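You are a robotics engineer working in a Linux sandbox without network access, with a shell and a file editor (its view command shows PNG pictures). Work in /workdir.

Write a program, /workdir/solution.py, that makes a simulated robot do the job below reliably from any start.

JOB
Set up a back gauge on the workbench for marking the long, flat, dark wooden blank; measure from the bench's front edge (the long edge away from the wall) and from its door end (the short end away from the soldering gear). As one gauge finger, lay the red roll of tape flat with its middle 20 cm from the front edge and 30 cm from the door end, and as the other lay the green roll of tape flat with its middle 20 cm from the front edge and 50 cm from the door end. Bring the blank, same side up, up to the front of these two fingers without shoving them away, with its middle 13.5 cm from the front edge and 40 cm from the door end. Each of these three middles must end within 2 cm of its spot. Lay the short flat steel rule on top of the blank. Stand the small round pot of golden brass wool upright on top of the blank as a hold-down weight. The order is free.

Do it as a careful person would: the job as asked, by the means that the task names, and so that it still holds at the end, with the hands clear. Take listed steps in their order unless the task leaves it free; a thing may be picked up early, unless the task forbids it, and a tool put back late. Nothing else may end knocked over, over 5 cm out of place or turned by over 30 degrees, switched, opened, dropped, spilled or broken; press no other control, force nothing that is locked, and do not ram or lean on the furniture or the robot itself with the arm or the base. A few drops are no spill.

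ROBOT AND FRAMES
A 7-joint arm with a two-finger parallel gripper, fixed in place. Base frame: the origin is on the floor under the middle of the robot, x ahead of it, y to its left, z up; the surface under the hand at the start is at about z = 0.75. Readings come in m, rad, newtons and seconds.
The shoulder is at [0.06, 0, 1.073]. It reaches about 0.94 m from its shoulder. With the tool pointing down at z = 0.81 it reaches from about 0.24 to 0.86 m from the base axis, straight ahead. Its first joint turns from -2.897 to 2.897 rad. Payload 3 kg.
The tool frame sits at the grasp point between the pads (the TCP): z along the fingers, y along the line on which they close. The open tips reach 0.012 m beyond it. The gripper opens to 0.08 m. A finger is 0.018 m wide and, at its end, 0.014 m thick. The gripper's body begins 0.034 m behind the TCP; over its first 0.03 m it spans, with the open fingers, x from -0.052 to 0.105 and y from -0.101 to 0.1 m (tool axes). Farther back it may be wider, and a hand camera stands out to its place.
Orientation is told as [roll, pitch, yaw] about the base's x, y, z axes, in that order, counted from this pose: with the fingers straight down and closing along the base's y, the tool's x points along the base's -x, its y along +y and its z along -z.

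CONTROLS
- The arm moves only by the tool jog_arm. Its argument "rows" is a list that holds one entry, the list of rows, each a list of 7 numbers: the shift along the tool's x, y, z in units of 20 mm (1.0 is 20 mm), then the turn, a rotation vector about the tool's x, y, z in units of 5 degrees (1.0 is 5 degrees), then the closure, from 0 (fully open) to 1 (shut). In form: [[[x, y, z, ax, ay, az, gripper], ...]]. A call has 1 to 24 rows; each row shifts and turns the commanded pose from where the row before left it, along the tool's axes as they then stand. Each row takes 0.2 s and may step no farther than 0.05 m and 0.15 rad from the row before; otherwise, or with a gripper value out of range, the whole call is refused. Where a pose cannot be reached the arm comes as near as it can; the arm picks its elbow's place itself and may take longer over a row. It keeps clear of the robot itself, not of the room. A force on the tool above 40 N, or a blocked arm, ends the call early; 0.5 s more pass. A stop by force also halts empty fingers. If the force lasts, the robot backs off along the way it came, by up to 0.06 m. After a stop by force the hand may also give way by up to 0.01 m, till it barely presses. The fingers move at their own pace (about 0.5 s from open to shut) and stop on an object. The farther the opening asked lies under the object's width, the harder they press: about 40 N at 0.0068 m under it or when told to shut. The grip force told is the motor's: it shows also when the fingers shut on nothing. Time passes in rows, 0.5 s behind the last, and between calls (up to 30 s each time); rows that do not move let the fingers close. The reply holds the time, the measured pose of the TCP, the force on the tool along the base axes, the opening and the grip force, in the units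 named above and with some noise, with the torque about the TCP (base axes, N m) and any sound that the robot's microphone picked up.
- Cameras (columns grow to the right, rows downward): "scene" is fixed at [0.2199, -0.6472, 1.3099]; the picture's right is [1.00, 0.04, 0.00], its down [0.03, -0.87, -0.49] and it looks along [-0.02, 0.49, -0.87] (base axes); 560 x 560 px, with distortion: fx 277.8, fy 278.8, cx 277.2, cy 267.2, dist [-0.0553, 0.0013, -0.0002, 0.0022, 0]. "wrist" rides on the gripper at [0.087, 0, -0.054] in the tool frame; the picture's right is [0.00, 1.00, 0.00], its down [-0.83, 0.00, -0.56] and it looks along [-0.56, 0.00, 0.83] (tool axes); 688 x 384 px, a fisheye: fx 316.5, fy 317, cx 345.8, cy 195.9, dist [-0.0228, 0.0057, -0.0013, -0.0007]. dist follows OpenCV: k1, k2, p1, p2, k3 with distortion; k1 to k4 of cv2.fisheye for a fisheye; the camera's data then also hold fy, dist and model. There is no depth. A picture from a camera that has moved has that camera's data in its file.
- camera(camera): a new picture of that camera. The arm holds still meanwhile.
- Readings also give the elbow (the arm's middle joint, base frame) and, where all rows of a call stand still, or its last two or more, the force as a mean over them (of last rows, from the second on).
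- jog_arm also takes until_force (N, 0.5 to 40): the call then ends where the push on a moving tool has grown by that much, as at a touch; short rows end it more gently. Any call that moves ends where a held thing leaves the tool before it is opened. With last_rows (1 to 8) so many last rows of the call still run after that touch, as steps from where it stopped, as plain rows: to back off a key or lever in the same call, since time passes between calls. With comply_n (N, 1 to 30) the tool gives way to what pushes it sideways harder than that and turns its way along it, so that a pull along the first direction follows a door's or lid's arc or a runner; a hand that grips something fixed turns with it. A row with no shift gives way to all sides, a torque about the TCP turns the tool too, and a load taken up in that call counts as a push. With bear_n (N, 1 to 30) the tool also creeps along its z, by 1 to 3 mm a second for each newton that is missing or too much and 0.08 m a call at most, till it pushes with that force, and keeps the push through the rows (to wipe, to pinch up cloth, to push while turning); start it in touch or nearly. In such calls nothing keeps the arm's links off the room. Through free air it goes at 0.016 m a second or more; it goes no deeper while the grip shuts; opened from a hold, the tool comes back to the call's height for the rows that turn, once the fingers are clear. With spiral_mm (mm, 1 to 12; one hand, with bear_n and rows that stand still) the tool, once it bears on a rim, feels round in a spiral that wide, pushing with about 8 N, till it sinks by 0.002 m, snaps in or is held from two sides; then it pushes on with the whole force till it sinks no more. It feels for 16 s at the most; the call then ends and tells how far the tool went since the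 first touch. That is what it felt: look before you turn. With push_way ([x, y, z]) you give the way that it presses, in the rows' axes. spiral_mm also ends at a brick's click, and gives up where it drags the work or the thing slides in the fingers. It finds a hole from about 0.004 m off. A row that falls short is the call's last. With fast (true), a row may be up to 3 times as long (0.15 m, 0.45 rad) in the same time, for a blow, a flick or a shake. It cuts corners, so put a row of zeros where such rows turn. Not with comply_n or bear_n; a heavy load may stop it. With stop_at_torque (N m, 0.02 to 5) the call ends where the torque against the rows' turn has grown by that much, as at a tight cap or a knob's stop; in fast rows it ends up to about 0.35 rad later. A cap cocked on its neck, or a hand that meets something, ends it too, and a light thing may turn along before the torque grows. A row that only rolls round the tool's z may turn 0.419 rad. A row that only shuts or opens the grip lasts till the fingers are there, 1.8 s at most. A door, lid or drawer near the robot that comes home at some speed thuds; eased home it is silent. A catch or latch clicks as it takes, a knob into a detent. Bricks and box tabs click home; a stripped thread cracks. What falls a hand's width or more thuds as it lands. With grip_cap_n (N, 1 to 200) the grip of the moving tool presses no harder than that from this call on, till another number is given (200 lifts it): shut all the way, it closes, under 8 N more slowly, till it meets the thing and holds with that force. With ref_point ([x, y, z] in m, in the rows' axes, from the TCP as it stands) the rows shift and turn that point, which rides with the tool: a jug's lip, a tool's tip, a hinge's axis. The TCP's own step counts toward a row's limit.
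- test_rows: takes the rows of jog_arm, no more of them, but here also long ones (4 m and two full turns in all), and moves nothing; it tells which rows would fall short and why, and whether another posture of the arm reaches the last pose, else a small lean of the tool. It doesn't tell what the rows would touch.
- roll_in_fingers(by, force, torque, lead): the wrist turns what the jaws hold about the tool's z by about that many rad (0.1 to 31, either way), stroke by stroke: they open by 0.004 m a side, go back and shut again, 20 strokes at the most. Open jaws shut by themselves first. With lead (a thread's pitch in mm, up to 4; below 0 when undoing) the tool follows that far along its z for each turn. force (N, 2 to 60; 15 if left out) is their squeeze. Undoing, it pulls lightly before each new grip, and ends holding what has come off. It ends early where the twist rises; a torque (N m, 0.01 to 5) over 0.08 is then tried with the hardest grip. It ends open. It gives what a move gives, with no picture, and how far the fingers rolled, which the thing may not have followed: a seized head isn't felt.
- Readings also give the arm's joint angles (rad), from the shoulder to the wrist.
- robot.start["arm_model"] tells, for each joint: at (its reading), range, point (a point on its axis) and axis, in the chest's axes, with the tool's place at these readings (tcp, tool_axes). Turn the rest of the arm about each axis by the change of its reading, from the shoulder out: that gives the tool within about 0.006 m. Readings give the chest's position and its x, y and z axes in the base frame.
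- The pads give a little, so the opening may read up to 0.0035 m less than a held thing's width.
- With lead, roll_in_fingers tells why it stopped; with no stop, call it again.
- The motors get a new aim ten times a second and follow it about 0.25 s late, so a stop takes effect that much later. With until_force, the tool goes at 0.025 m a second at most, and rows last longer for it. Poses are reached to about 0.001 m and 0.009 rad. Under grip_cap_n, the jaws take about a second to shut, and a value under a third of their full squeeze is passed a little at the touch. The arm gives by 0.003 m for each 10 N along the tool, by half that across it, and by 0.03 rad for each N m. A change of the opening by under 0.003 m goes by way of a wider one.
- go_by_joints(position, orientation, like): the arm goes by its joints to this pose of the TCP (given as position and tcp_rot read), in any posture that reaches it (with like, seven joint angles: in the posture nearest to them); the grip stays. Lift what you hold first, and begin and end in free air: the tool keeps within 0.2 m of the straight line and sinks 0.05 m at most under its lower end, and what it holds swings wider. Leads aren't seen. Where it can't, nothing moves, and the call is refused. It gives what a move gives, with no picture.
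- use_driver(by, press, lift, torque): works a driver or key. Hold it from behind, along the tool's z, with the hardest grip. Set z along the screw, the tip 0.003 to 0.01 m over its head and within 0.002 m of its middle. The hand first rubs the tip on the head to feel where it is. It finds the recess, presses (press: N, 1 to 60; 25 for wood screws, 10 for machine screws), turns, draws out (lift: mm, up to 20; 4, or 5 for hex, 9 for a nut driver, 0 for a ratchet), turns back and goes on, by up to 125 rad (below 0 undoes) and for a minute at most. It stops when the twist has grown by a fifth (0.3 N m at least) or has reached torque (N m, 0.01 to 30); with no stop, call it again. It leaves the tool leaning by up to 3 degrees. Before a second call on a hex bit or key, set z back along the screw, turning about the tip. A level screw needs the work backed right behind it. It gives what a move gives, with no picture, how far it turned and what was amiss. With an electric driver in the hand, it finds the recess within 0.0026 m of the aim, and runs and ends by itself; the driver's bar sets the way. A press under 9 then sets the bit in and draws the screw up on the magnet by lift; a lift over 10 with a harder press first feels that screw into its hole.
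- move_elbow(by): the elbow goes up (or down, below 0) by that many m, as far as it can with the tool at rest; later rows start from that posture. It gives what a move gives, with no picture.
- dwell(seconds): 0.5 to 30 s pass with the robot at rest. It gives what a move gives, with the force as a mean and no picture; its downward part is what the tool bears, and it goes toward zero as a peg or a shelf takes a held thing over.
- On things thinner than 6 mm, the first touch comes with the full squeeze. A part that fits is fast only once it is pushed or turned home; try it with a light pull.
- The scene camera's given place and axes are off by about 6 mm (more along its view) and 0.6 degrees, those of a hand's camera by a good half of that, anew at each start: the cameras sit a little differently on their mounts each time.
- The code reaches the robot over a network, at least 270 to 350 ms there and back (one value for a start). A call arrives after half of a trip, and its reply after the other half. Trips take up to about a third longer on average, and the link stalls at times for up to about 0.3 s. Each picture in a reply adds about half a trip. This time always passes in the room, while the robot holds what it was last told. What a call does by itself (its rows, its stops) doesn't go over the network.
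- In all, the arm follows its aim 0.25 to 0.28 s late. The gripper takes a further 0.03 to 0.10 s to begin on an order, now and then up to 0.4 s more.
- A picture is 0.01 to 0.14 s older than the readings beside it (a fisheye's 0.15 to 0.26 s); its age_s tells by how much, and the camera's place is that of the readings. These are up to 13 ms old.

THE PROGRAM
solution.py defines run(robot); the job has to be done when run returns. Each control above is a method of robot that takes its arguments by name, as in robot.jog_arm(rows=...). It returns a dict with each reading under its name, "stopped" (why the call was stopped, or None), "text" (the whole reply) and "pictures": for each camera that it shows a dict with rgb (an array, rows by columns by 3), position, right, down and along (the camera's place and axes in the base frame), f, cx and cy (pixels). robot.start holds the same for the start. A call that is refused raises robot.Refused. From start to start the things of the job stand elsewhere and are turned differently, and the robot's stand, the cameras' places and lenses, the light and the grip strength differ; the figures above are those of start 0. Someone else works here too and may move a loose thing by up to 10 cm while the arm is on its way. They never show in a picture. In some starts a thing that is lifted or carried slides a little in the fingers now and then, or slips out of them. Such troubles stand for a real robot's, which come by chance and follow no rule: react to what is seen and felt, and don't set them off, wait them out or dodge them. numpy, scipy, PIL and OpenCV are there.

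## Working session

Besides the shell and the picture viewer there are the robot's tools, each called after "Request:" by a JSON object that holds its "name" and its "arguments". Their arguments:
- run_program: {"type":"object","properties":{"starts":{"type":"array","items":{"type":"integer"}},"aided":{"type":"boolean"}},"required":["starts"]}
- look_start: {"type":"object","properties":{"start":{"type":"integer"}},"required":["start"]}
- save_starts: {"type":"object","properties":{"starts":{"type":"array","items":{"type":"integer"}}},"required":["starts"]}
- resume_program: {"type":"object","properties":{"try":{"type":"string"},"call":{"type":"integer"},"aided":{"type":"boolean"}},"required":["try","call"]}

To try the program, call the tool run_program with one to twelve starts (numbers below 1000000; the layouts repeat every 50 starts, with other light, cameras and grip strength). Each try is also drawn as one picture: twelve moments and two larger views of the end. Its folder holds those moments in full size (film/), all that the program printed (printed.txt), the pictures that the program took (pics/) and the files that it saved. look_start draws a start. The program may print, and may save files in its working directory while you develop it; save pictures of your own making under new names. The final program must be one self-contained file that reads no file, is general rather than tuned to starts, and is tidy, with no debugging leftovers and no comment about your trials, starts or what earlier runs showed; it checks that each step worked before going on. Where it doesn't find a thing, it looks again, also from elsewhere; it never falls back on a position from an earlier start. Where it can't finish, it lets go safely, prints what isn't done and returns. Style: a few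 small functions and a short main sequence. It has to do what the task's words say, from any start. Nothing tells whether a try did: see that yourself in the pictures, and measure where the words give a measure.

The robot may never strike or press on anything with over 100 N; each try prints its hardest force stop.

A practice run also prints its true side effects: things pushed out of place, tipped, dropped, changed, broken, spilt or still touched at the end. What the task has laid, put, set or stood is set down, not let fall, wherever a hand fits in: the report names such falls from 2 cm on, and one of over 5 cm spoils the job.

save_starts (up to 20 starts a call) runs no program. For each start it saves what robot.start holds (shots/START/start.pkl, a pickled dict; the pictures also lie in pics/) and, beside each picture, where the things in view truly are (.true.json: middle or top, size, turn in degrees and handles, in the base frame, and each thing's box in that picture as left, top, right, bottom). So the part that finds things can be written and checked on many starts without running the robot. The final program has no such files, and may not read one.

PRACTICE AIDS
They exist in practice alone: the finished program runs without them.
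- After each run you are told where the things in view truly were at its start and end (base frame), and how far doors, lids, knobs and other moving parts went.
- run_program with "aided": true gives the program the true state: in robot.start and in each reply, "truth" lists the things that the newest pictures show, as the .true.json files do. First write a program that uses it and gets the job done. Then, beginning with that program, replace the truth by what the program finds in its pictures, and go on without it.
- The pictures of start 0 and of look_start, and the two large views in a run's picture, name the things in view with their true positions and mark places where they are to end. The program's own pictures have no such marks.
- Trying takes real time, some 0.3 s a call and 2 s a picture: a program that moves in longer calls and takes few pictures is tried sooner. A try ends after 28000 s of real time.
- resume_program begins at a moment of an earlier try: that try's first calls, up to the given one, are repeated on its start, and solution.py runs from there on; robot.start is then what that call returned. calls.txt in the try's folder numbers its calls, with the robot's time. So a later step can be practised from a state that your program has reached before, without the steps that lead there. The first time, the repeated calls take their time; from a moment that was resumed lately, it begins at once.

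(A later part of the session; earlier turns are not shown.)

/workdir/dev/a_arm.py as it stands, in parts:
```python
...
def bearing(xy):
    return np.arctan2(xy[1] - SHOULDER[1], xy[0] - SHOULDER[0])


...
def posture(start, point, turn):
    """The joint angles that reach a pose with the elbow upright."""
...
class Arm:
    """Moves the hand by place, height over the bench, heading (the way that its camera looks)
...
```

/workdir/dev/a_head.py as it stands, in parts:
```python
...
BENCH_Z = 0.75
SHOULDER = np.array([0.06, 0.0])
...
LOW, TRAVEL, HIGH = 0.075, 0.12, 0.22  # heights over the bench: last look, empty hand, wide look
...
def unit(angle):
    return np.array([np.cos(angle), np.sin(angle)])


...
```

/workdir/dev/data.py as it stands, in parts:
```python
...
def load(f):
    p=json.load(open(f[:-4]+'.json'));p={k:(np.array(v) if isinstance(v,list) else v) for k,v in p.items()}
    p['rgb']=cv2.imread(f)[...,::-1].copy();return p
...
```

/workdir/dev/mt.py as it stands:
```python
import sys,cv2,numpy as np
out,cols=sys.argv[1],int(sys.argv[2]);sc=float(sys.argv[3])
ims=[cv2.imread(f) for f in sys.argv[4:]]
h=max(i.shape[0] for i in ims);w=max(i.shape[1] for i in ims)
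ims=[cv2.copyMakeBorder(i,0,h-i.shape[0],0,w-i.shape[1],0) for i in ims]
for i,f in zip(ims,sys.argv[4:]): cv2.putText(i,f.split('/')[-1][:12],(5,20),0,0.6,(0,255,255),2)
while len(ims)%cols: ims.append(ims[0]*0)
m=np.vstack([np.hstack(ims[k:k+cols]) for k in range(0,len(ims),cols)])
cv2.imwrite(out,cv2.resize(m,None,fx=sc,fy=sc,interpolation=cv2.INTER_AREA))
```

```bash
cd /workdir/runs; cat 026_start33/log.txt; cat 026_start33/calls.txt | tr '\n' ';'; echo; head -3 026_start35/log.txt; head -8 026_start35/calls.txt| tr '\n' ';'; python3 - <<'EOF'
import json,glob,numpy as np
for s in (33,35):
  for f in sorted(glob.glob(f'/workdir/runs/026_start{s}/pics/*wrist.json'))[:6]:
    p=json.load(open(f));print(s,f[-14:],np.round(p['position'],3),np.round(p['along'],2))
EOF
cd ../dev;  python3 mt.py m.png 3 0.6 $(ls ../runs/026_start33/pics/*wrist.png | head -6)
```

```text
   short None ['out of reach, approached as far as the arm can'] h 0.2187
   short None ['out of reach, approached as far as the arm can'] h 0.2216
   short None ['out of reach, approached as far as the arm can'] h 0.2209
front 0.38 alt 0.13 None
   short None ['out of reach, approached as far as the arm can'] h 0.2209
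1 6.9 s jog_arm;2 7.2 s camera;3 13.0 s jog_arm;4 13.3 s camera;5 15.3 s jog_arm;6 15.7 s camera;7 18.7 s jog_arm;8 19.0 s camera;
   short None ['out of reach, approached as far as the arm can'] h 0.2190
front 0.33 alt 0.18 None
corner 0.08 None
1 7.4 s go_by_joints;2 7.7 s camera;3 9.8 s go_by_joints;4 10.1 s camera;5 13.2 s jog_arm;6 13.5 s camera;7 20.0 s go_by_joints;8 20.3 s camera;33 000_wrist.json [-0.256  0.374  1.022] [ 0.56 -0.   -0.83]
33 004_wrist.json [0.012 0.358 1.021] [-0.46  0.33 -0.83]
33 008_wrist.json [-0.197  0.458  1.023] [ 0.22 -0.52 -0.82]
33 011_wrist.json [-0.261  0.4    1.023] [ 0.32 -0.47 -0.82]
33 015_wrist.json [-0.261  0.4    1.023] [ 0.32 -0.47 -0.82]
35 000_wrist.json [-0.154  0.405  1.068] [ 0.56  0.   -0.83]
35 003_wrist.json [0.162 0.516 1.022] [-0.11 -0.55 -0.83]
35 005_wrist.json [-0.098  0.502  1.023] [ 0.17 -0.53 -0.83]
35 009_wrist.json [-0.183  0.453  1.022] [ 0.27 -0.49 -0.83]
35 012_wrist.json [0.641 0.035 1.022] [-0.41  0.39 -0.83]
35 014_wrist.json [0.455 0.201 1.022] [-0.4   0.4  -0.83]
```

View /workdir/dev/m.png

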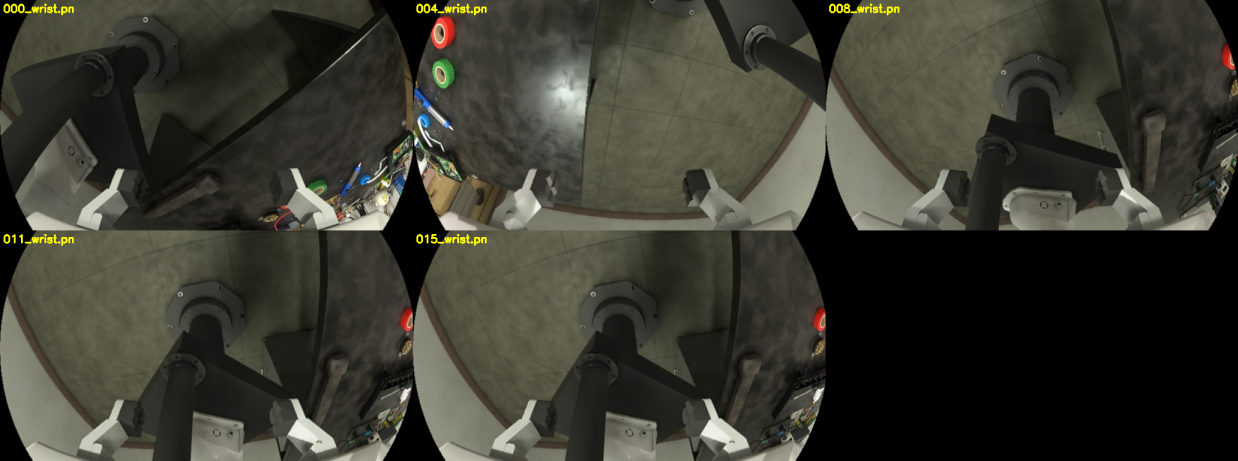

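```bash
cd /workdir/dev; cat a_head.py a_view.py a_arm.py a_scene.py > ../solution.py; cat >> ../solution.py <<'EOF'
def run(robot):
    arm=Arm(robot);print(robot.start['text'][:420]);print(robot.start['pictures']['scene']['position'],robot.start['arm_model']['range'])
    home=bearing(arm.xy)
    def attempt(way,side,r=0.44,h=HIGH):
        xy=SHOULDER+r*unit(way);aim,turn=np.array([*xy,BENCH_Z+h]),Rotation.from_euler('z',way+side)
        like=posture(robot.start,aim,turn)
        try:
            s=robot.go_by_joints(position=aim.tolist(),orientation=turn.as_euler('xyz').tolist(),like=like.tolist());print('ok',round(np.degrees(way)),round(np.degrees(side)),s['joint angles'],like.round(2))
        except robot.Refused as e: print('refused',round(np.degrees(way)),round(np.degrees(side)),like.round(2),str(e)[:300])
    attempt(home-0.5,np.pi);attempt(home,np.pi);attempt(home-0.5,0);attempt(home-0.5,np.pi);attempt(home,np.pi);attempt(home+0.5,np.pi);attempt(0.3,np.pi/2)
EOF
```

```text
(no output)
```

Request:
{"name": "run_program", "arguments": {"starts": [33]}}

```text
start 33: the program ran to its end; ended at 3 s after 7 calls; force stops 0; side effects: none; picture: runs/027_start33/film.png
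truly, at the start (base frame, m): insulating tape middle [0.227, 0.624, 0.759], turned -177.0 degrees; workbench front top [0.134, 0.46, 0.75], turned -45.0 degrees; insulating tape middle [0.177, 0.7, 0.759], turned -45.0 degrees; dark timber offcut middle [0.19, 0.288, 0.765], turned -45.0 degrees; steel rule middle [0.325, 0.58, 0.751], turned -45.0 degrees; brass wool tip cleaner middle [0.31, 0.582, 0.764], turned 175.0 degrees
truly, at the end (base frame, m): insulating tape middle [0.227, 0.624, 0.759], turned -177.0 degrees; workbench front top [0.134, 0.46, 0.75], turned -45.0 degrees; insulating tape middle [0.177, 0.7, 0.759], turned -45.0 degrees; dark timber offcut middle [0.19, 0.288, 0.765], turned -45.0 degrees; steel rule middle [0.325, 0.58, 0.751], turned -45.0 degrees; brass wool tip cleaner middle [0.31, 0.582, 0.764], turned 175.0 degrees
time: 0.0
position: [-0.1699, 0.3738, 0.9693]
tcp_rot: [0.0, 0.0, 0.0]
wrist_force: [0.2, 0.9, 0.5]
ft_torque: [-0.01, -0.01, 0.01]
finger_gap: 0.0802
finger_force: 0.0
joint angles: [0.754, -0.744, 1.339, 2.492, 0.859, 1.056, 1.496]
elbow: [-0.1398, -0.0786, 1.3188]
chest position: [-0.0001, -0.0, 1.073]
chest axes: [[1.0, 0.0, 0.0], [0.0, 1.0, 0.0], [0.0, 0.0, 1.0]]
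[0.2188 0.6476 1.4697] [[-2.86234, 2.86234], [-1.72788, 1.72788], [-2.86234, 2.86234], [0.10472, 3.03687], [-2.86234, 2.86234], [-0.57596, 3.12414], [-3.64774, 2.07694]]
refused 93 180 [ 1.62 -0.17 -0.    2.55 -0.    0.76 -3.14] it found no way there; nothing moved
refused 122 180 [ 2.12 -0.17 -0.    2.55 -0.    0.76 -3.14] it found no way there; nothing moved
refused 93 0 [ 1.62 -0.17  0.    2.55 -0.    0.76 -0.  ] it found no way there; nothing moved
refused 93 180 [ 1.62 -0.17 -0.    2.55 -0.    0.76 -3.14] it found no way there; nothing moved
refused 122 180 [ 2.12 -0.17 -0.    2.55 -0.    0.76 -3.14] it found no way there; nothing moved
refused 150 180 [ 2.62 -0.17  0.    2.55 -0.    0.76 -3.14] it found no way there; nothing moved
refused 17 90 [ 0.3  -0.17  0.    2.55 -0.    0.76 -1.57] it found no way there; nothing moved
```

View /workdir/runs/026_start33/film.png

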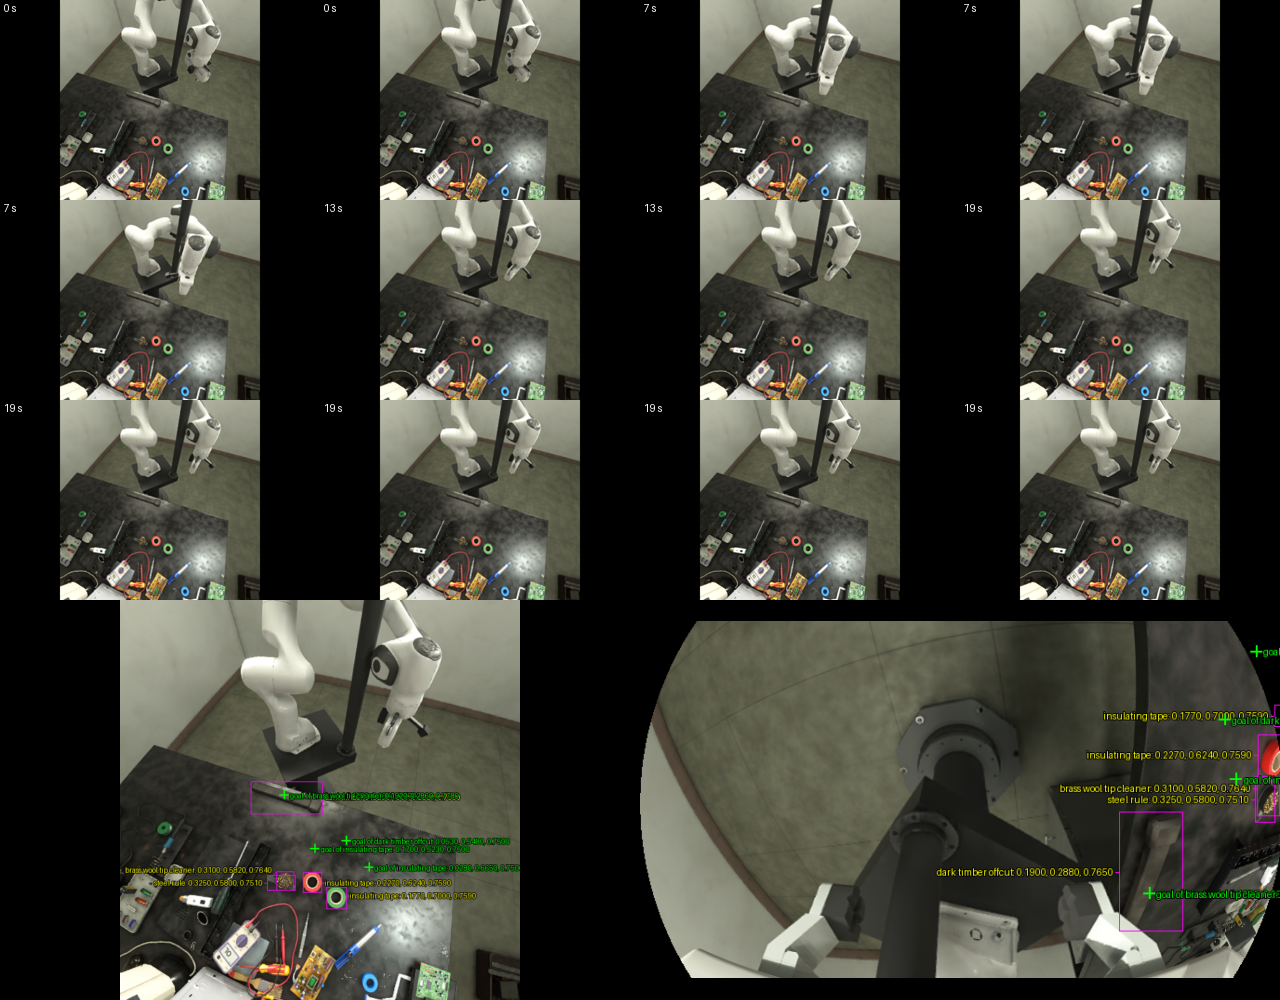

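Request:
{"name": "save_starts", "arguments": {"starts": [83,133,183,85]}}

```text
shots/83: start.pkl, pics/000_scene.true.json, pics/000_wrist.true.json
shots/133: start.pkl, pics/000_scene.true.json, pics/000_wrist.true.json
shots/183: start.pkl, pics/000_scene.true.json, pics/000_wrist.true.json
shots/85: start.pkl, pics/000_scene.true.json, pics/000_wrist.true.json
```

```bash
cd /workdir/dev; python3 - <<'EOF'
import pickle,glob,numpy as np
np.set_printoptions(precision=2,suppress=True,linewidth=200)
for f in sorted(glob.glob('/workdir/shots/*/start.pkl'),key=lambda f:int(f.split('/')[3])):
    s=pickle.load(open(f,'rb'));p=np.array(s['position']);j=np.array(s['joint angles'])
    if abs(j[2])>0.25 or abs(np.degrees(np.arctan2(p[1],p[0]-.06)))>80 or int(f.split('/')[3])>49: print(f.split('/')[3],p,'brg %.0f'%np.degrees(np.arctan2(p[1],p[0]-.06)),j,np.array(s['pictures']['scene']['position']))
EOF
python3 mt.py m.png 4 0.55 ../shots/{83,133,183,85}/pics/000_scene.png
```

```text
3 [0.13 0.53 1.04] brg 82 [ 1.43 -0.01  0.01  2.16  0.    0.99  1.44] [0.4  0.65 1.31]
14 [0.12 0.37 0.96] brg 80 [ 1.38 -0.35  0.03  2.76  0.01  0.73  1.39] [0.4  0.65 1.31]
15 [0.03 0.51 1.02] brg 93 [ 1.41 -0.04  0.21  2.25  0.01  0.94  1.61] [0.4  0.5  1.31]
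16 [-0.09  0.46  1.06] brg 108 [ 0.94 -0.27  0.9   2.27  0.24  1.05  1.71] [0.22 0.65 1.46]
20 [-0.03  0.47  0.96] brg 100 [ 1.28 -0.07  0.47  2.45  0.04  0.75  1.72] [0.4  0.65 1.3 ]
27 [ 0.45 -0.17  1.04] brg -24 [ 0.02 -0.34 -0.42  2.5  -0.17  0.96 -0.28] [0.05 0.65 1.31]
83 [0.11 0.53 1.02] brg 85 [1.47 0.   0.   2.21 0.   0.93 1.47] [0.4  0.65 1.31]
85 [-0.1   0.46  1.01] brg 110 [ 1.22 -0.11  0.69  2.35  0.09  0.88  1.84] [0.05 0.65 1.31]
133 [-0.08  0.41  1.03] brg 109 [ 1.4  -0.34  0.48  2.49  0.19  0.96  1.75] [0.05 0.65 1.31]
183 [0.36 0.33 1.05] brg 47 [ 0.82 -0.29  0.01  2.44  0.    0.99  0.83] [0.05 0.65 1.31]
```

View /workdir/dev/m.png

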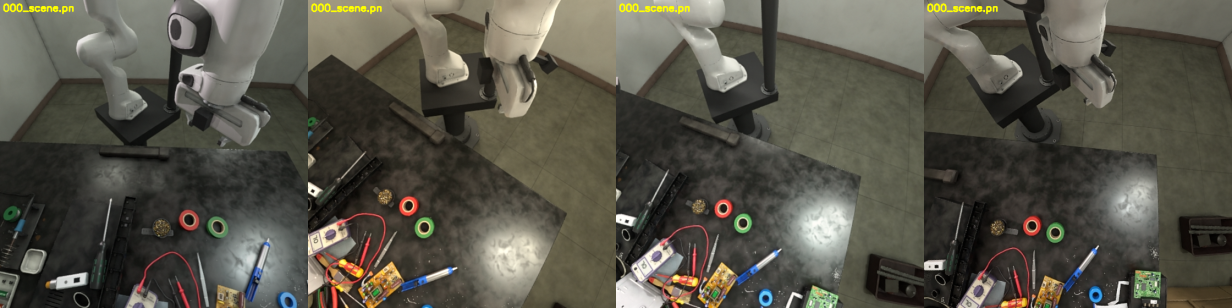

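```bash
cd /workdir/dev; python3 - <<'EOF'
import json,numpy as np,cv2
def back(f,px,z):
    p=json.load(open(f));K=np.array([[p['f'],0,p['cx']],[0,p['fy'],p['cy']],[0,0,1]])
    if len(p['dist'])==4: u=cv2.fisheye.undistortPoints(np.array([[px]],float),K,np.array(p['dist']))[0,0]
    else: u=cv2.undistortPoints(np.array([[px]],float),K,np.array(p['dist']))[0,0]
    d=u[0]*np.array(p['right'])+u[1]*np.array(p['down'])+p['along'];o=np.array(p['position']);return (o+d*(z-o[2])/d[2]).round(3)
print(back('../shots/183/pics/000_scene.json',(280,163),0.74),back('../shots/83/pics/000_scene.json',(316,203),0.74))
print(back('../runs/026_start33/pics/000_wrist.json',(165,125),0.74),back('../runs/026_start33/pics/011_wrist.json',(298,235),0.74))
EOF
cat a_head.py a_view.py a_arm.py a_scene.py > ../solution.py; cat >> ../solution.py <<'EOF'
def run(robot):
    arm=Arm(robot)
    def attempt(p,rpy,like=None):
        try:
            s=robot.go_by_joints(position=list(p),orientation=list(rpy),**({'like':list(like)} if like is not None else {}));print('ok',p,rpy,s['joint angles'],s['elbow'],s['time']);return True
        except robot.Refused as e: print('refused',p,rpy,str(e)[:100])
    front=np.array([0.5,0,1.05]);like=posture(robot.start,front,Rotation.identity()).tolist()
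    for p,rpy,lk in [((0.06,0,1.8),(0,-1.57,0),like),((0.06,0,2.0),(0,3.14,0),like),((0.3,0,1.5),(0,0,0),like),((0.06,0,1.55),(0,0,0),like),((-0.2,0,1.6),(0,0,0),None),((-0.4,0,1.1),(0,0,0),None)]:
        if attempt(p,rpy,lk) and attempt(front.tolist(),(0,0,0),like): break
EOF
```

```text
[-0.163  0.181  0.74 ] [-0.165  0.2    0.74 ]
[-0.155  0.182  0.74 ] [-0.168  0.159  0.74 ]
```

Request:
{"name": "run_program", "arguments": {"starts": [33]}}

```text
start 33: the program ran to its end; ended at 10 s after 7 calls; force stops 0; side effects: none; picture: runs/029_start33/film.png
truly, at the start (base frame, m): insulating tape middle [0.227, 0.624, 0.759], turned -177.0 degrees; workbench front top [0.134, 0.46, 0.75], turned -45.0 degrees; insulating tape middle [0.177, 0.7, 0.759], turned -45.0 degrees; dark timber offcut middle [0.19, 0.288, 0.765], turned -45.0 degrees; steel rule middle [0.325, 0.58, 0.751], turned -45.0 degrees; brass wool tip cleaner middle [0.31, 0.582, 0.764], turned 175.0 degrees
truly, at the end (base frame, m): insulating tape middle [0.227, 0.624, 0.759], turned -177.0 degrees; workbench front top [0.134, 0.46, 0.75], turned -45.0 degrees; insulating tape middle [0.177, 0.7, 0.759], turned -45.0 degrees; dark timber offcut middle [0.19, 0.288, 0.765], turned -45.0 degrees; steel rule middle [0.325, 0.58, 0.751], turned -45.0 degrees; brass wool tip cleaner middle [0.31, 0.582, 0.764], turned 175.0 degrees
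refused (0.06, 0, 1.8) (0, -1.57, 0) it found no way there; nothing moved
refused (0.06, 0, 2.0) (0, 3.14, 0) it found no way there; nothing moved
refused (0.3, 0, 1.5) (0, 0, 0) it found no way there; nothing moved
refused (0.06, 0, 1.55) (0, 0, 0) it found no way there; nothing moved
refused (-0.2, 0, 1.6) (0, 0, 0) it found no way there; nothing moved
ok (-0.4, 0, 1.1) (0, 0, 0) [2.529, -0.342, 0.56, 2.304, 0.201, 1.134, -3.309] [0.0674, -0.0595, 1.3934] 9.3
refused [0.5, 0.0, 1.05] (0, 0, 0) it found no way there; nothing moved
```

Request:
{"name": "save_starts", "arguments": {"starts": [100,101,102,103,104,105,106,107,108,109,110,111,112,113,114,115,116,117,118,119]}}

```text
shots/100: start.pkl, pics/000_scene.true.json, pics/000_wrist.true.json
shots/101: start.pkl, pics/000_scene.true.json, pics/000_wrist.true.json
shots/102: start.pkl, pics/000_scene.true.json, pics/000_wrist.true.json
shots/103: start.pkl, pics/000_scene.true.json, pics/000_wrist.true.json
shots/104: start.pkl, pics/000_scene.true.json, pics/000_wrist.true.json
shots/105: start.pkl, pics/000_scene.true.json, pics/000_wrist.true.json
shots/106: start.pkl, pics/000_scene.true.json, pics/000_wrist.true.json
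shots/107: start.pkl, pics/000_scene.true.json, pics/000_wrist.true.json
shots/108: start.pkl, pics/000_scene.true.json, pics/000_wrist.true.json
shots/109: start.pkl, pics/000_scene.true.json, pics/000_wrist.true.json
shots/110: start.pkl, pics/000_scene.true.json, pics/000_wrist.true.json
shots/111: start.pkl, pics/000_scene.true.json, pics/000_wrist.true.json
shots/112: start.pkl, pics/000_scene.true.json, pics/000_wrist.true.json
shots/113: start.pkl, pics/000_scene.true.json, pics/000_wrist.true.json
shots/114: start.pkl, pics/000_scene.true.json, pics/000_wrist.true.json
shots/115: start.pkl, pics/000_scene.true.json, pics/000_wrist.true.json
shots/116: start.pkl, pics/000_scene.true.json, pics/000_wrist.true.json
shots/117: start.pkl, pics/000_scene.true.json, pics/000_wrist.true.json
shots/118: start.pkl, pics/000_scene.true.json, pics/000_wrist.true.json
shots/119: start.pkl, pics/000_scene.true.json, pics/000_wrist.true.json
```

Request:
{"name": "save_starts", "arguments": {"starts": [120,121,122,123,124,125,126,127,128,129,130,131,132,134,135,136,137,138,139,150]}}

```text
shots/120: start.pkl, pics/000_scene.true.json, pics/000_wrist.true.json
shots/121: start.pkl, pics/000_scene.true.json, pics/000_wrist.true.json
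shots/122: start.pkl, pics/000_scene.true.json, pics/000_wrist.true.json
shots/123: start.pkl, pics/000_scene.true.json, pics/000_wrist.true.json
shots/124: start.pkl, pics/000_scene.true.json, pics/000_wrist.true.json
shots/125: start.pkl, pics/000_scene.true.json, pics/000_wrist.true.json
shots/126: start.pkl, pics/000_scene.true.json, pics/000_wrist.true.json
shots/127: start.pkl, pics/000_scene.true.json, pics/000_wrist.true.json
shots/128: start.pkl, pics/000_scene.true.json, pics/000_wrist.true.json
shots/129: start.pkl, pics/000_scene.true.json, pics/000_wrist.true.json
shots/130: start.pkl, pics/000_scene.true.json, pics/000_wrist.true.json
shots/131: start.pkl, pics/000_scene.true.json, pics/000_wrist.true.json
shots/132: start.pkl, pics/000_scene.true.json, pics/000_wrist.true.json
shots/134: start.pkl, pics/000_scene.true.json, pics/000_wrist.true.json
shots/135: start.pkl, pics/000_scene.true.json, pics/000_wrist.true.json
shots/136: start.pkl, pics/000_scene.true.json, pics/000_wrist.true.json
shots/137: start.pkl, pics/000_scene.true.json, pics/000_wrist.true.json
shots/138: start.pkl, pics/000_scene.true.json, pics/000_wrist.true.json
shots/139: start.pkl, pics/000_scene.true.json, pics/000_wrist.true.json
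shots/150: start.pkl, pics/000_scene.true.json, pics/000_wrist.true.json
```

Request:
{"name": "save_starts", "arguments": {"starts": [233,283,333,383,433,483,533,583,166,216,266,316,170,220,270,320,185,235,285,335]}}

```text
shots/233: start.pkl, pics/000_scene.true.json, pics/000_wrist.true.json
shots/283: start.pkl, pics/000_scene.true.json, pics/000_wrist.true.json
shots/333: start.pkl, pics/000_scene.true.json, pics/000_wrist.true.json
shots/383: start.pkl, pics/000_scene.true.json, pics/000_wrist.true.json
shots/433: start.pkl, pics/000_scene.true.json, pics/000_wrist.true.json
shots/483: start.pkl, pics/000_scene.true.json, pics/000_wrist.true.json
shots/533: start.pkl, pics/000_scene.true.json, pics/000_wrist.true.json
shots/583: start.pkl, pics/000_scene.true.json, pics/000_wrist.true.json
shots/166: start.pkl, pics/000_scene.true.json, pics/000_wrist.true.json
shots/216: start.pkl, pics/000_scene.true.json, pics/000_wrist.true.json
shots/266: start.pkl, pics/000_scene.true.json, pics/000_wrist.true.json
shots/316: start.pkl, pics/000_scene.true.json, pics/000_wrist.true.json
shots/170: start.pkl, pics/000_scene.true.json, pics/000_wrist.true.json
shots/220: start.pkl, pics/000_scene.true.json, pics/000_wrist.true.json
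shots/270: start.pkl, pics/000_scene.true.json, pics/000_wrist.true.json
shots/320: start.pkl, pics/000_scene.true.json, pics/000_wrist.true.json
shots/185: start.pkl, pics/000_scene.true.json, pics/000_wrist.true.json
shots/235: start.pkl, pics/000_scene.true.json, pics/000_wrist.true.json
shots/285: start.pkl, pics/000_scene.true.json, pics/000_wrist.true.json
shots/335: start.pkl, pics/000_scene.true.json, pics/000_wrist.true.json
```

Request:
{"name": "save_starts", "arguments": {"starts": [200,250,300,350,400,450,500,550,600,650,156,206,256,306,356,173,223,273,323,373]}}

```text
shots/200: start.pkl, pics/000_scene.true.json, pics/000_wrist.true.json
shots/250: start.pkl, pics/000_scene.true.json, pics/000_wrist.true.json
shots/300: start.pkl, pics/000_scene.true.json, pics/000_wrist.true.json
shots/350: start.pkl, pics/000_scene.true.json, pics/000_wrist.true.json
shots/400: start.pkl, pics/000_scene.true.json, pics/000_wrist.true.json
shots/450: start.pkl, pics/000_scene.true.json, pics/000_wrist.true.json
shots/500: start.pkl, pics/000_scene.true.json, pics/000_wrist.true.json
shots/550: start.pkl, pics/000_scene.true.json, pics/000_wrist.true.json
shots/600: start.pkl, pics/000_scene.true.json, pics/000_wrist.true.json
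shots/650: start.pkl, pics/000_scene.true.json, pics/000_wrist.true.json
shots/156: start.pkl, pics/000_scene.true.json, pics/000_wrist.true.json
shots/206: start.pkl, pics/000_scene.true.json, pics/000_wrist.true.json
shots/256: start.pkl, pics/000_scene.true.json, pics/000_wrist.true.json
shots/306: start.pkl, pics/000_scene.true.json, pics/000_wrist.true.json
shots/356: start.pkl, pics/000_scene.true.json, pics/000_wrist.true.json
shots/173: start.pkl, pics/000_scene.true.json, pics/000_wrist.true.json
shots/223: start.pkl, pics/000_scene.true.json, pics/000_wrist.true.json
shots/273: start.pkl, pics/000_scene.true.json, pics/000_wrist.true.json
shots/323: start.pkl, pics/000_scene.true.json, pics/000_wrist.true.json
shots/373: start.pkl, pics/000_scene.true.json, pics/000_wrist.true.json
```

```bash
cd /workdir/dev; python3 - <<'EOF'
import pickle,glob,numpy as np
np.set_printoptions(precision=2,suppress=True,linewidth=200)
A=[]
for f in sorted(glob.glob('/workdir/shots/*/start.pkl'),key=lambda f:int(f.split('/')[3])):
    s=pickle.load(open(f,'rb'));p=np.array(s['position']);j=np.array(s['joint angles']);b=np.degrees(np.arctan2(p[1],p[0]-.06));A.append([b,np.hypot(p[1],p[0]-.06),p[2],*s['tcp_rot'],s['finger_gap']])
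    if abs(j[2])>0.8 or abs(b)>105 or b<-85: print(f.split('/')[3],p,'brg %.0f'%b,j,np.array(s['elbow']))
print(len(A),np.min(A,0),np.max(A,0))
EOF
```

```text
16 [-0.09  0.46  1.06] brg 108 [ 0.94 -0.27  0.9   2.27  0.24  1.05  1.71] [-0.01  0.01  1.39]
85 [-0.1   0.46  1.01] brg 110 [ 1.22 -0.11  0.69  2.35  0.09  0.88  1.84] [0.02 0.04 1.39]
133 [-0.08  0.41  1.03] brg 109 [ 1.4  -0.34  0.48  2.49  0.19  0.96  1.75] [ 0.02 -0.03  1.39]
150 [-0.03 -0.51  0.96] brg -100 [-1.73  0.07 -0.01  2.3   0.    0.77 -1.75] [ 0.04 -0.1   1.38]
200 [-0.04 -0.4   0.99] brg -104 [-1.8  -0.3  -0.02  2.62 -0.01  0.83 -1.81] [0.06 0.02 1.4 ]
223 [ 0.42 -0.24  0.98] brg -33 [ 0.24 -0.31 -0.82  2.55 -0.3   0.83 -0.35] [ 0.03 -0.07  1.39]
250 [ 0.38 -0.3   1.04] brg -42 [ 0.12 -0.43 -0.82  2.46 -0.36  1.02 -0.45] [-0.01 -0.07  1.38]
283 [-0.1   0.39  1.03] brg 112 [ 1.74 -0.33  0.21  2.52  0.09  0.94  1.89] [ 0.05 -0.03  1.4 ]
383 [-0.18  0.46  0.99] brg 118 [2.03 0.01 0.02 2.27 0.   0.86 2.05] [0.02 0.08 1.39]
400 [-0.06 -0.5   1.06] brg -104 [-1.77 -0.08 -0.04  2.19 -0.    1.03 -1.81] [ 0.05 -0.05  1.39]
550 [-0.09 -0.48  1.06] brg -108 [-1.85 -0.12 -0.03  2.23 -0.    1.03 -1.88] [ 0.05 -0.04  1.4 ]
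600 [ 0.39 -0.29  1.  ] brg -42 [ 0.25 -0.39 -0.97  2.52 -0.41  0.9  -0.41] [-0.   -0.09  1.38]
114 [-107.67    0.32    0.96    0.     -0.     -0.      0.08] [117.63   0.56   1.06   0.     0.     0.     0.08]
```

```bash
cd /workdir && ls dev runs | head -100 && cat dev/mk.sh && cat dev/a_head.py dev/a_view.py
```

```text
dev:
R.pkl
a_arm.py
a_head.py
a_job.py
a_scene.bak
a_scene.py
a_view.bak
a_view.py
allr.npy
arm.py
data.py
final.py
geo.py
head.py
m.png
m2.png
mk.sh
mont.py
mounts.pkl
mt.py
old_a_head.py
old_a_view.py
p_arm.py
p_edge.py
p_find.py
p_job0.py
p_long.py
p_view.py
res.py
scene_0.png
scene_12.png
scene_18.png
scene_24.png
scene_6.png
sight.pkl
skeleton_solution.py
t1.py
t10.py
t11.py
t12.py
t13.py
t14.py
t15.py
t16.py
t17.py
t18.py
t19.py
t2.py
t20.py
t21.py
t22.py
t23.py
t24.py
t3.py
t4.py
t5.py
t6.py
t7.py
t8.py
t9.py
truth.py
z_log.py

runs:
002_start1
004_start4
005_start4
006_start4
007_start4
008_start6
009_start6
010_start6
011_start18
012_start0
012_start8
013_start1
013_start2
013_start20
013_start21
013_start22
013_start23
013_start24
013_start25
013_start3
013_start6
014_start1
015_start22
016_start1
016_start22
017_start22
018_start0
019_start0
019_start22
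019_start8
020_start1
020_start18
020_start20
020_start21
020_start24
#!/bin/bash
cd /workdir/dev; cat a_head.py a_view.py a_arm.py a_scene.py a_job.py > final.py
if [ "$1" = final ]; then cp final.py ../solution.py; else cat final.py z_log.py > ../solution.py; fi
python3 -c "import ast;ast.parse(open('../solution.py').read())"; python3 -m pyflakes final.py 2>/dev/null; wc -l final.py; awk 'length>120{print FILENAME": "FNR" too long"}' final.py
"""Sets up a back gauge on the workbench: two rolls of tape, the blank, and a pot and a rule on top.

All is found with the wrist camera. The bench's frame starts at the corner of front edge and door
end (the left end for someone facing the wall) and runs along the front edge, then toward the wall.
"""
from collections import Counter, namedtuple
from itertools import chain

import cv2
import numpy as np
from scipy.optimize import least_squares
from scipy.spatial.transform import Rotation

BENCH_Z = 0.75
SHOULDER = np.array([0.06, 0.0])
NEAR, FAR = 0.33, 0.77  # the easy reach from the shoulder with the fingers straight down
WRIST = np.radians([-114, 200])  # its easy range
TOOL_DOWN = Rotation.from_euler("y", np.pi)
OPEN = 0.08
TIP, PALM = 0.012, 0.034  # from the TCP down to the finger tips, and up to the gripper's body
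LOW, TRAVEL, HIGH = 0.075, 0.12, 0.22  # heights over the bench: last look, empty hand, wide look
LIFT = 0.012  # a thing is carried this high over what it has to pass
FAINT = 0.75  # this share of a sure match is worth a closer look, or confirms what is expected
MAX_TRIES = 10  # for each thing
MOUNT_PLAY = np.array([0.003, 0.003, 0.005, 0.006, 0.006, 0.006])  # how far the camera's place and axes may be off

# spot: from the door end and from the front edge, or for a load, from the blank's middle;
# hold: the width between the pads; opening: the jaws on the way down; grip: the TCP over the thing's
# underside; sure: the least match that counts as seen.
Thing = namedtuple("Thing", "name length width height spot hold opening grip sure", defaults=[None] * 4)
RED = Thing("red tape", 0.062, 0.062, 0.019, (0.30, 0.20), 0.062, OPEN, 0.016, 0.55)
GREEN = Thing("green tape", 0.062, 0.062, 0.019, (0.50, 0.20), 0.062, OPEN, 0.016, 0.55)
BLANK = Thing("blank", 0.303, 0.055, 0.025, (0.40, 0.135), 0.040, 0.066, 0.015, 0.55)
POT = Thing("pot", 0.056, 0.056, 0.026, (-0.035, 0.0), 0.056, OPEN, 0.020, 0.62)
RULE = Thing("rule", 0.100, 0.018, 0.001, (0.070, 0.0), 0.018, 0.036, 0.013, 0.66)
GEAR = Thing("soldering gear", 0.6, 0.5, 0.05, (0.945, 0.505))  # a zone to keep clear of
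TAPES, LOADS = (RED, GREEN), (POT, RULE)
THINGS = (*TAPES, BLANK, *LOADS)
# What is not round, as bars (middle, length, width): the blank has a wider head at one end.
BARS = {BLANK: [(0.0, BLANK.length, BLANK.hold), (-0.1285, 0.046, BLANK.width)],
        RULE: [(0.0, RULE.length, RULE.width)], GEAR: [(0.0, GEAR.length, GEAR.width)]}


class Trouble(Exception):
    """The job cannot go on."""


# ---------------------------------------------------------------- geometry

def unit(angle):
    return np.array([np.cos(angle), np.sin(angle)])


def wrap(angle, period=2 * np.pi):
    return (angle + period / 2) % period - period / 2


def apart(one, other):
    return np.linalg.norm(one - other, axis=-1)


class Pose(namedtuple("Pose", "xy angle level", defaults=(np.zeros(2), 0.0, 0.0))):
    """A place and direction in the base frame; level is the height of an underside over the bench."""

    def at(self, along, across=0.0):
        return (self.xy + np.multiply.outer(along, unit(self.angle))
                + np.multiply.outer(across, unit(self.angle + np.pi / 2)))

    def moved(self, along, across=0.0, turn=0.0):
        return Pose(self.at(along, across), self.angle + turn, self.level)

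    def local(self, xy):
        return (xy - self.xy) @ unit(self.angle), (xy - self.xy) @ unit(self.angle + np.pi / 2)

    def grid(self, along, across, step):
        """Rows and columns of points round the place, as far as along and across to each side."""
        return self.at(*np.meshgrid(*(step * np.arange(-round(half / step), round(half / step) + 1)
                                      for half in (along, across))))


def distance(thing, pose, xy):
    """From points to a thing's footprint; below 0 inside it."""
    along, across = pose.local(xy)
    if thing not in BARS:
        return np.hypot(along, across) - thing.width / 2
    return np.min([np.maximum(abs(along - middle) - length / 2, abs(across) - width / 2)
                   for middle, length, width in BARS[thing]], axis=0)


def room(thing, pose, other, place):
    """The gap between two things' footprints; the first may be given at many places at once."""
    centred = Pose(angle=pose.angle)
    spine = centred.at(np.linspace(-0.5, 0.5, 21 if thing in BARS else 1) * (thing.length - thing.width))
    return np.min(distance(other, place, pose.xy[..., None, :] + spine) + distance(thing, centred, spine), axis=-1)


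# ---------------------------------------------------------------- pictures

def blur(image, sigma):
    return cv2.GaussianBlur(image, (0, 0), sigma)


def correlate(image, kernel):
    return cv2.filter2D(np.float32(image), -1, np.float32(kernel))


def peak(score, points, share):
    """The best score, and the middle of the points next to it that reach this share of it."""
    best = np.unravel_index(score.argmax(), score.shape)
    weight = np.maximum(score - share * score[best], 0) * (apart(points, points[best]) < 0.005)
    weight[best] += 1e-9
    return float(score[best]), np.tensordot(weight, points, score.ndim) / weight.sum()


class View:
    """A picture of the wrist camera. The mount corrects the camera's stated place and axes."""

    def __init__(self, picture, mount):
        self.picture, self.mount = picture, mount
        rgb = np.float32(picture["rgb"])
        middle = rgb[:260:4, 100:-100:4].reshape(-1, 3) + 1
        self.rgb = rgb * np.median(middle[:, 1:2] / middle, axis=0)  # the bench is grey
        place, along = np.array(picture["position"]), np.array(picture["along"])
        self.xy, self.range = place[:2], (BENCH_Z - place[2]) / along[2]
        self.middle = self.xy + self.range * along[:2]

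    def pixels(self, xy, height):
        """Where points at this height over the bench show, and whether they are in sight."""
        lens = self.picture
        axes = np.array([lens["right"], lens["down"], lens["along"]])
        place = lens["position"] + self.mount[:3] @ axes
        axes = Rotation.from_rotvec(self.mount[3:]).as_matrix() @ axes
        x, y, z = np.moveaxis((xy - place[:2]) @ axes[:, :2].T + (BENCH_Z + height - place[2]) * axes[:, 2], -1, 0)
        radius = np.hypot(x, y) + 1e-9
        slant = np.arctan2(radius, z)
        scale = slant * np.polyval([*lens["dist"][3::-1], 1], slant ** 2) / radius
        across, row = lens["f"] * x * scale, lens["cy"] + lens["fy"] * y * scale
        free = (row < 260) | ((abs(across) < 80) & (row < 345))  # the open fingers hide the rest
        return lens["cx"] + across, row, free & (row > 1) & (slant < 1.03)

    def smoothed(self, step):
        return blur(self.rgb, max(0.3, 0.3 * step * self.picture["f"] / self.range))

    def sample(self, rgb, xy, height):
        """The colours at a grid of points, and which of them are in sight."""
        column, row, seen = self.pixels(xy, height)
        return cv2.remap(rgb, np.float32(column), np.float32(row), cv2.INTER_LINEAR, None, cv2.BORDER_REPLICATE), seen


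def log_colours(rgb):
    return np.moveaxis(np.log(rgb + 6), -1, 0)


def plain(red, green, blue):
    """1 where the colour is near grey, else 0."""
    return np.float32((abs(red - blue) < 0.4) & (abs(2 * green - red - blue) < 0.4))


def tint(thing, rgb, step):
    """Up to 1: how much each point looks like the top of this round thing."""
    red, green, blue = log_colours(rgb)
    if thing is not POT:
        lead = red - np.maximum(green, blue) - 0.15 if thing is RED else green - np.maximum(red, blue)
        return np.clip((lead - 0.1) / 0.25, 0, 1)
    grain = np.sqrt(abs(cv2.cornerMinEigenVal(blur(green, 0.0007 / step), int(0.005 / step) * 2 + 1)))
    red, green, blue = log_colours(blur(rgb, 0.002 / step))
    gold = np.minimum(green - blue, 0.25 + 2 * (red - green)) - np.maximum(red - green - 0.2, 0)
    speckled = np.clip(gold / 0.2, 0, 1) * np.clip(grain / (20 * step), 0, 1)
    return speckled - tint(RED, rgb, step) - tint(GREEN, rgb, step)


def ring_mean(image, inner, outer, step):
    radius = apart(Pose().grid(outer + step, outer + step, step), 0)
    weight = np.clip((outer - radius) / step + 0.5, 0, 1) * np.clip((radius - inner) / step + 0.5, 0, 1)
    return correlate(image, weight / weight.sum())


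def match_round(view, thing, near, reach, step):
    """How well a round thing fits at each point round a pose, at that pose's level."""
    points = near.grid(reach + 0.042, reach + 0.042, step)
    rgb, seen = view.sample(view.rgb, points, near.level + thing.height)
    shade = tint(thing, rgb, step)
    if thing is POT:
        score = ring_mean(shade, -1, 0.022, step) - ring_mean(abs(shade), 0.027, 0.034, step)
    elif step > 0.001:
        score = (ring_mean(shade, 0.020, 0.030, step) - ring_mean(shade, -1, 0.017, step)
                 - 0.5 * ring_mean(shade, 0.034, 0.040, step))
    else:  # the rim of the core is the tape's sharpest mark
        score = ring_mean(shade, 0.0185, 0.023, step) - ring_mean(shade, 0.015, 0.0185, step)
    yield score * (ring_mean(seen, -1, 0.027, step) > 0.97), points, near.angle


def relief(image, weight, sigma):
    """The image less its surroundings, where it has weight."""
    return (image - blur(image * weight, sigma) / (blur(weight, sigma) + 1e-6)) * weight


def match_long(view, thing, near, reach, step, turns, bench):
    """How well a long thing fits at each point round a pose, turn by turn."""
    bevel, sigma = (0.002, thing.hold / step) if thing is BLANK else (0.0, 0.3 * thing.hold / step)
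    margin = 0.35 * thing.hold
    half = thing.length / 2 + margin
    points, offsets = near.grid(reach + half, reach + half, step), Pose().grid(half, half, step)
    rgb, seen = view.sample(view.smoothed(step), points, near.level + thing.height - bevel)
    red, green, blue = log_colours(blur(rgb, max(0.5, 0.04 * thing.hold / step)))
    weight = cv2.erode(plain(red, green, blue) * (seen & (bench.local(points)[1] > 0)), None)
    if thing is BLANK:  # browner than the bench, glare or not
        shades = [(red - blue + 0.14 * green) / 0.04]
    else:  # bluer than what it lies on or, in a glare, only lighter
        shades = [(blue + 6 * (blue - red)) / 0.2, green / 0.15]
    shades = [np.tanh(relief(shade, weight, sigma)) for shade in shades]
    for turn in turns:
        outside = distance(thing, Pose(angle=turn), offsets)
        window = np.float32(outside < margin)
        shape = np.float32(np.clip(0.5 - (outside + bevel) / step, 0, 1))
        shape = np.tanh(2 * relief(shape, np.ones_like(shape), sigma))
        shape = window * (shape - np.average(shape, weights=window))
        for shade in shades:
            spread = (correlate(shade ** 2, window) + 0.05 * window.sum()) * np.sum(shape ** 2)
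            yield correlate(shade, shape) / np.sqrt(spread), points, near.angle + turn


def match(view, thing, near, reach, bench, allowed):
    """The best fit of a thing within reach of a pose, first coarse and then fine: its score and its pose."""
    def best(near, reach, step, turns):
        fits = (match_long(view, thing, near, reach, step, np.radians(turns), bench) if thing in BARS
                else match_round(view, thing, near, reach, step))
        first = next(fits)
        free = (apart(first[1], near.xy) < reach) & allowed(first[1])
        score, points, angle = max(chain([first], fits), key=lambda fit: np.max(fit[0] * free))
        score, xy = peak(score * free, points, 0.97)
        return score, Pose(xy, angle, near.level)

    step = 0.004 if thing is BLANK else 0.002
    ends = [0, 180] if thing is BLANK and view.range < 0.2 else [0]  # its head tells only from close by
    score, pose = best(near, reach, step, np.arange(-88, 90, 4))
    if score > 0.4:
        pose = best(pose, 0.01, step / 3, np.add.outer(ends, np.arange(-3, 3.1, 0.5)).ravel())[1]
    return score, pose


def match_edge(views, line, along, across, step, light=0.0):
    """The best bench edge beside a line with the bench on its left: its contrast, up to 1, and itself.

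    The floor is more olive than the bench, and no darker unless the bench glares; light is how much that counts."""
    depths = (1, 2, 4)
    points, votes, count = line.grid(along, across + max(depths) * step, step), 0.0, 0
    rows = np.arange(max(depths), len(points) - max(depths))
    for view in views:
        rgb, seen = view.sample(view.rgb, points, 0.0)
        red, green, blue = log_colours(cv2.GaussianBlur(rgb, (0, 0), 2, sigmaY=0.7))
        olive, dull = 1.5 * green - 0.5 * red - blue, cv2.erode(plain(red, green, blue), None, iterations=2)
        for floor, bench in ((rows - depth, rows + depth) for depth in depths):
            lead = olive[floor] - olive[bench] + light * np.minimum(green[floor] - green[bench], 0.2)
            both = seen[floor] & seen[bench]
            votes += np.sum(np.tanh(lead / 0.1) * both * dull[floor] * dull[bench], axis=1)
            count += both.sum(axis=1)
    enough = len(depths) * len(views) * along / step
    contrast, xy = peak(votes / np.maximum(count, enough), points[rows].mean(axis=1), 0.8)
    return contrast, Pose(xy, line.angle)


def best_edge(views, lines, *search):
    return max((match_edge(views, line, *search) for line in lines), key=lambda fit: fit[0])


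def fit_mount(sightings):
    """The camera mount with which each (view, tape, pose) shows its tape at one and the same place,
    and by how many pixels they typically still miss."""
    shown = [np.array(view.pixels(pose.xy, pose.level + tape.height)[:2]) for view, tape, pose in sightings]

    def misfit(unknown):
        errors, places = [unknown[:6] / MOUNT_PLAY], dict(zip(TAPES, unknown[6:].reshape(2, 2)))
        for (view, tape, pose), pixel in zip(sightings, shown):
            view.mount[:] = unknown[:6]
            errors.append(view.pixels(places[tape], pose.level + tape.height)[:2] - pixel)
        return np.concatenate(errors)

    middles = [np.median([pose.xy for _, seen, pose in sightings if seen is tape], axis=0) for tape in TAPES]
    rough = least_squares(misfit, np.concatenate([np.zeros(6), *middles]), loss="soft_l1", x_scale=0.001)
    fit = least_squares(misfit, rough.x, loss="cauchy", x_scale=0.001)
    return fit.x[:6], np.median(abs(fit.fun[6:]))
```

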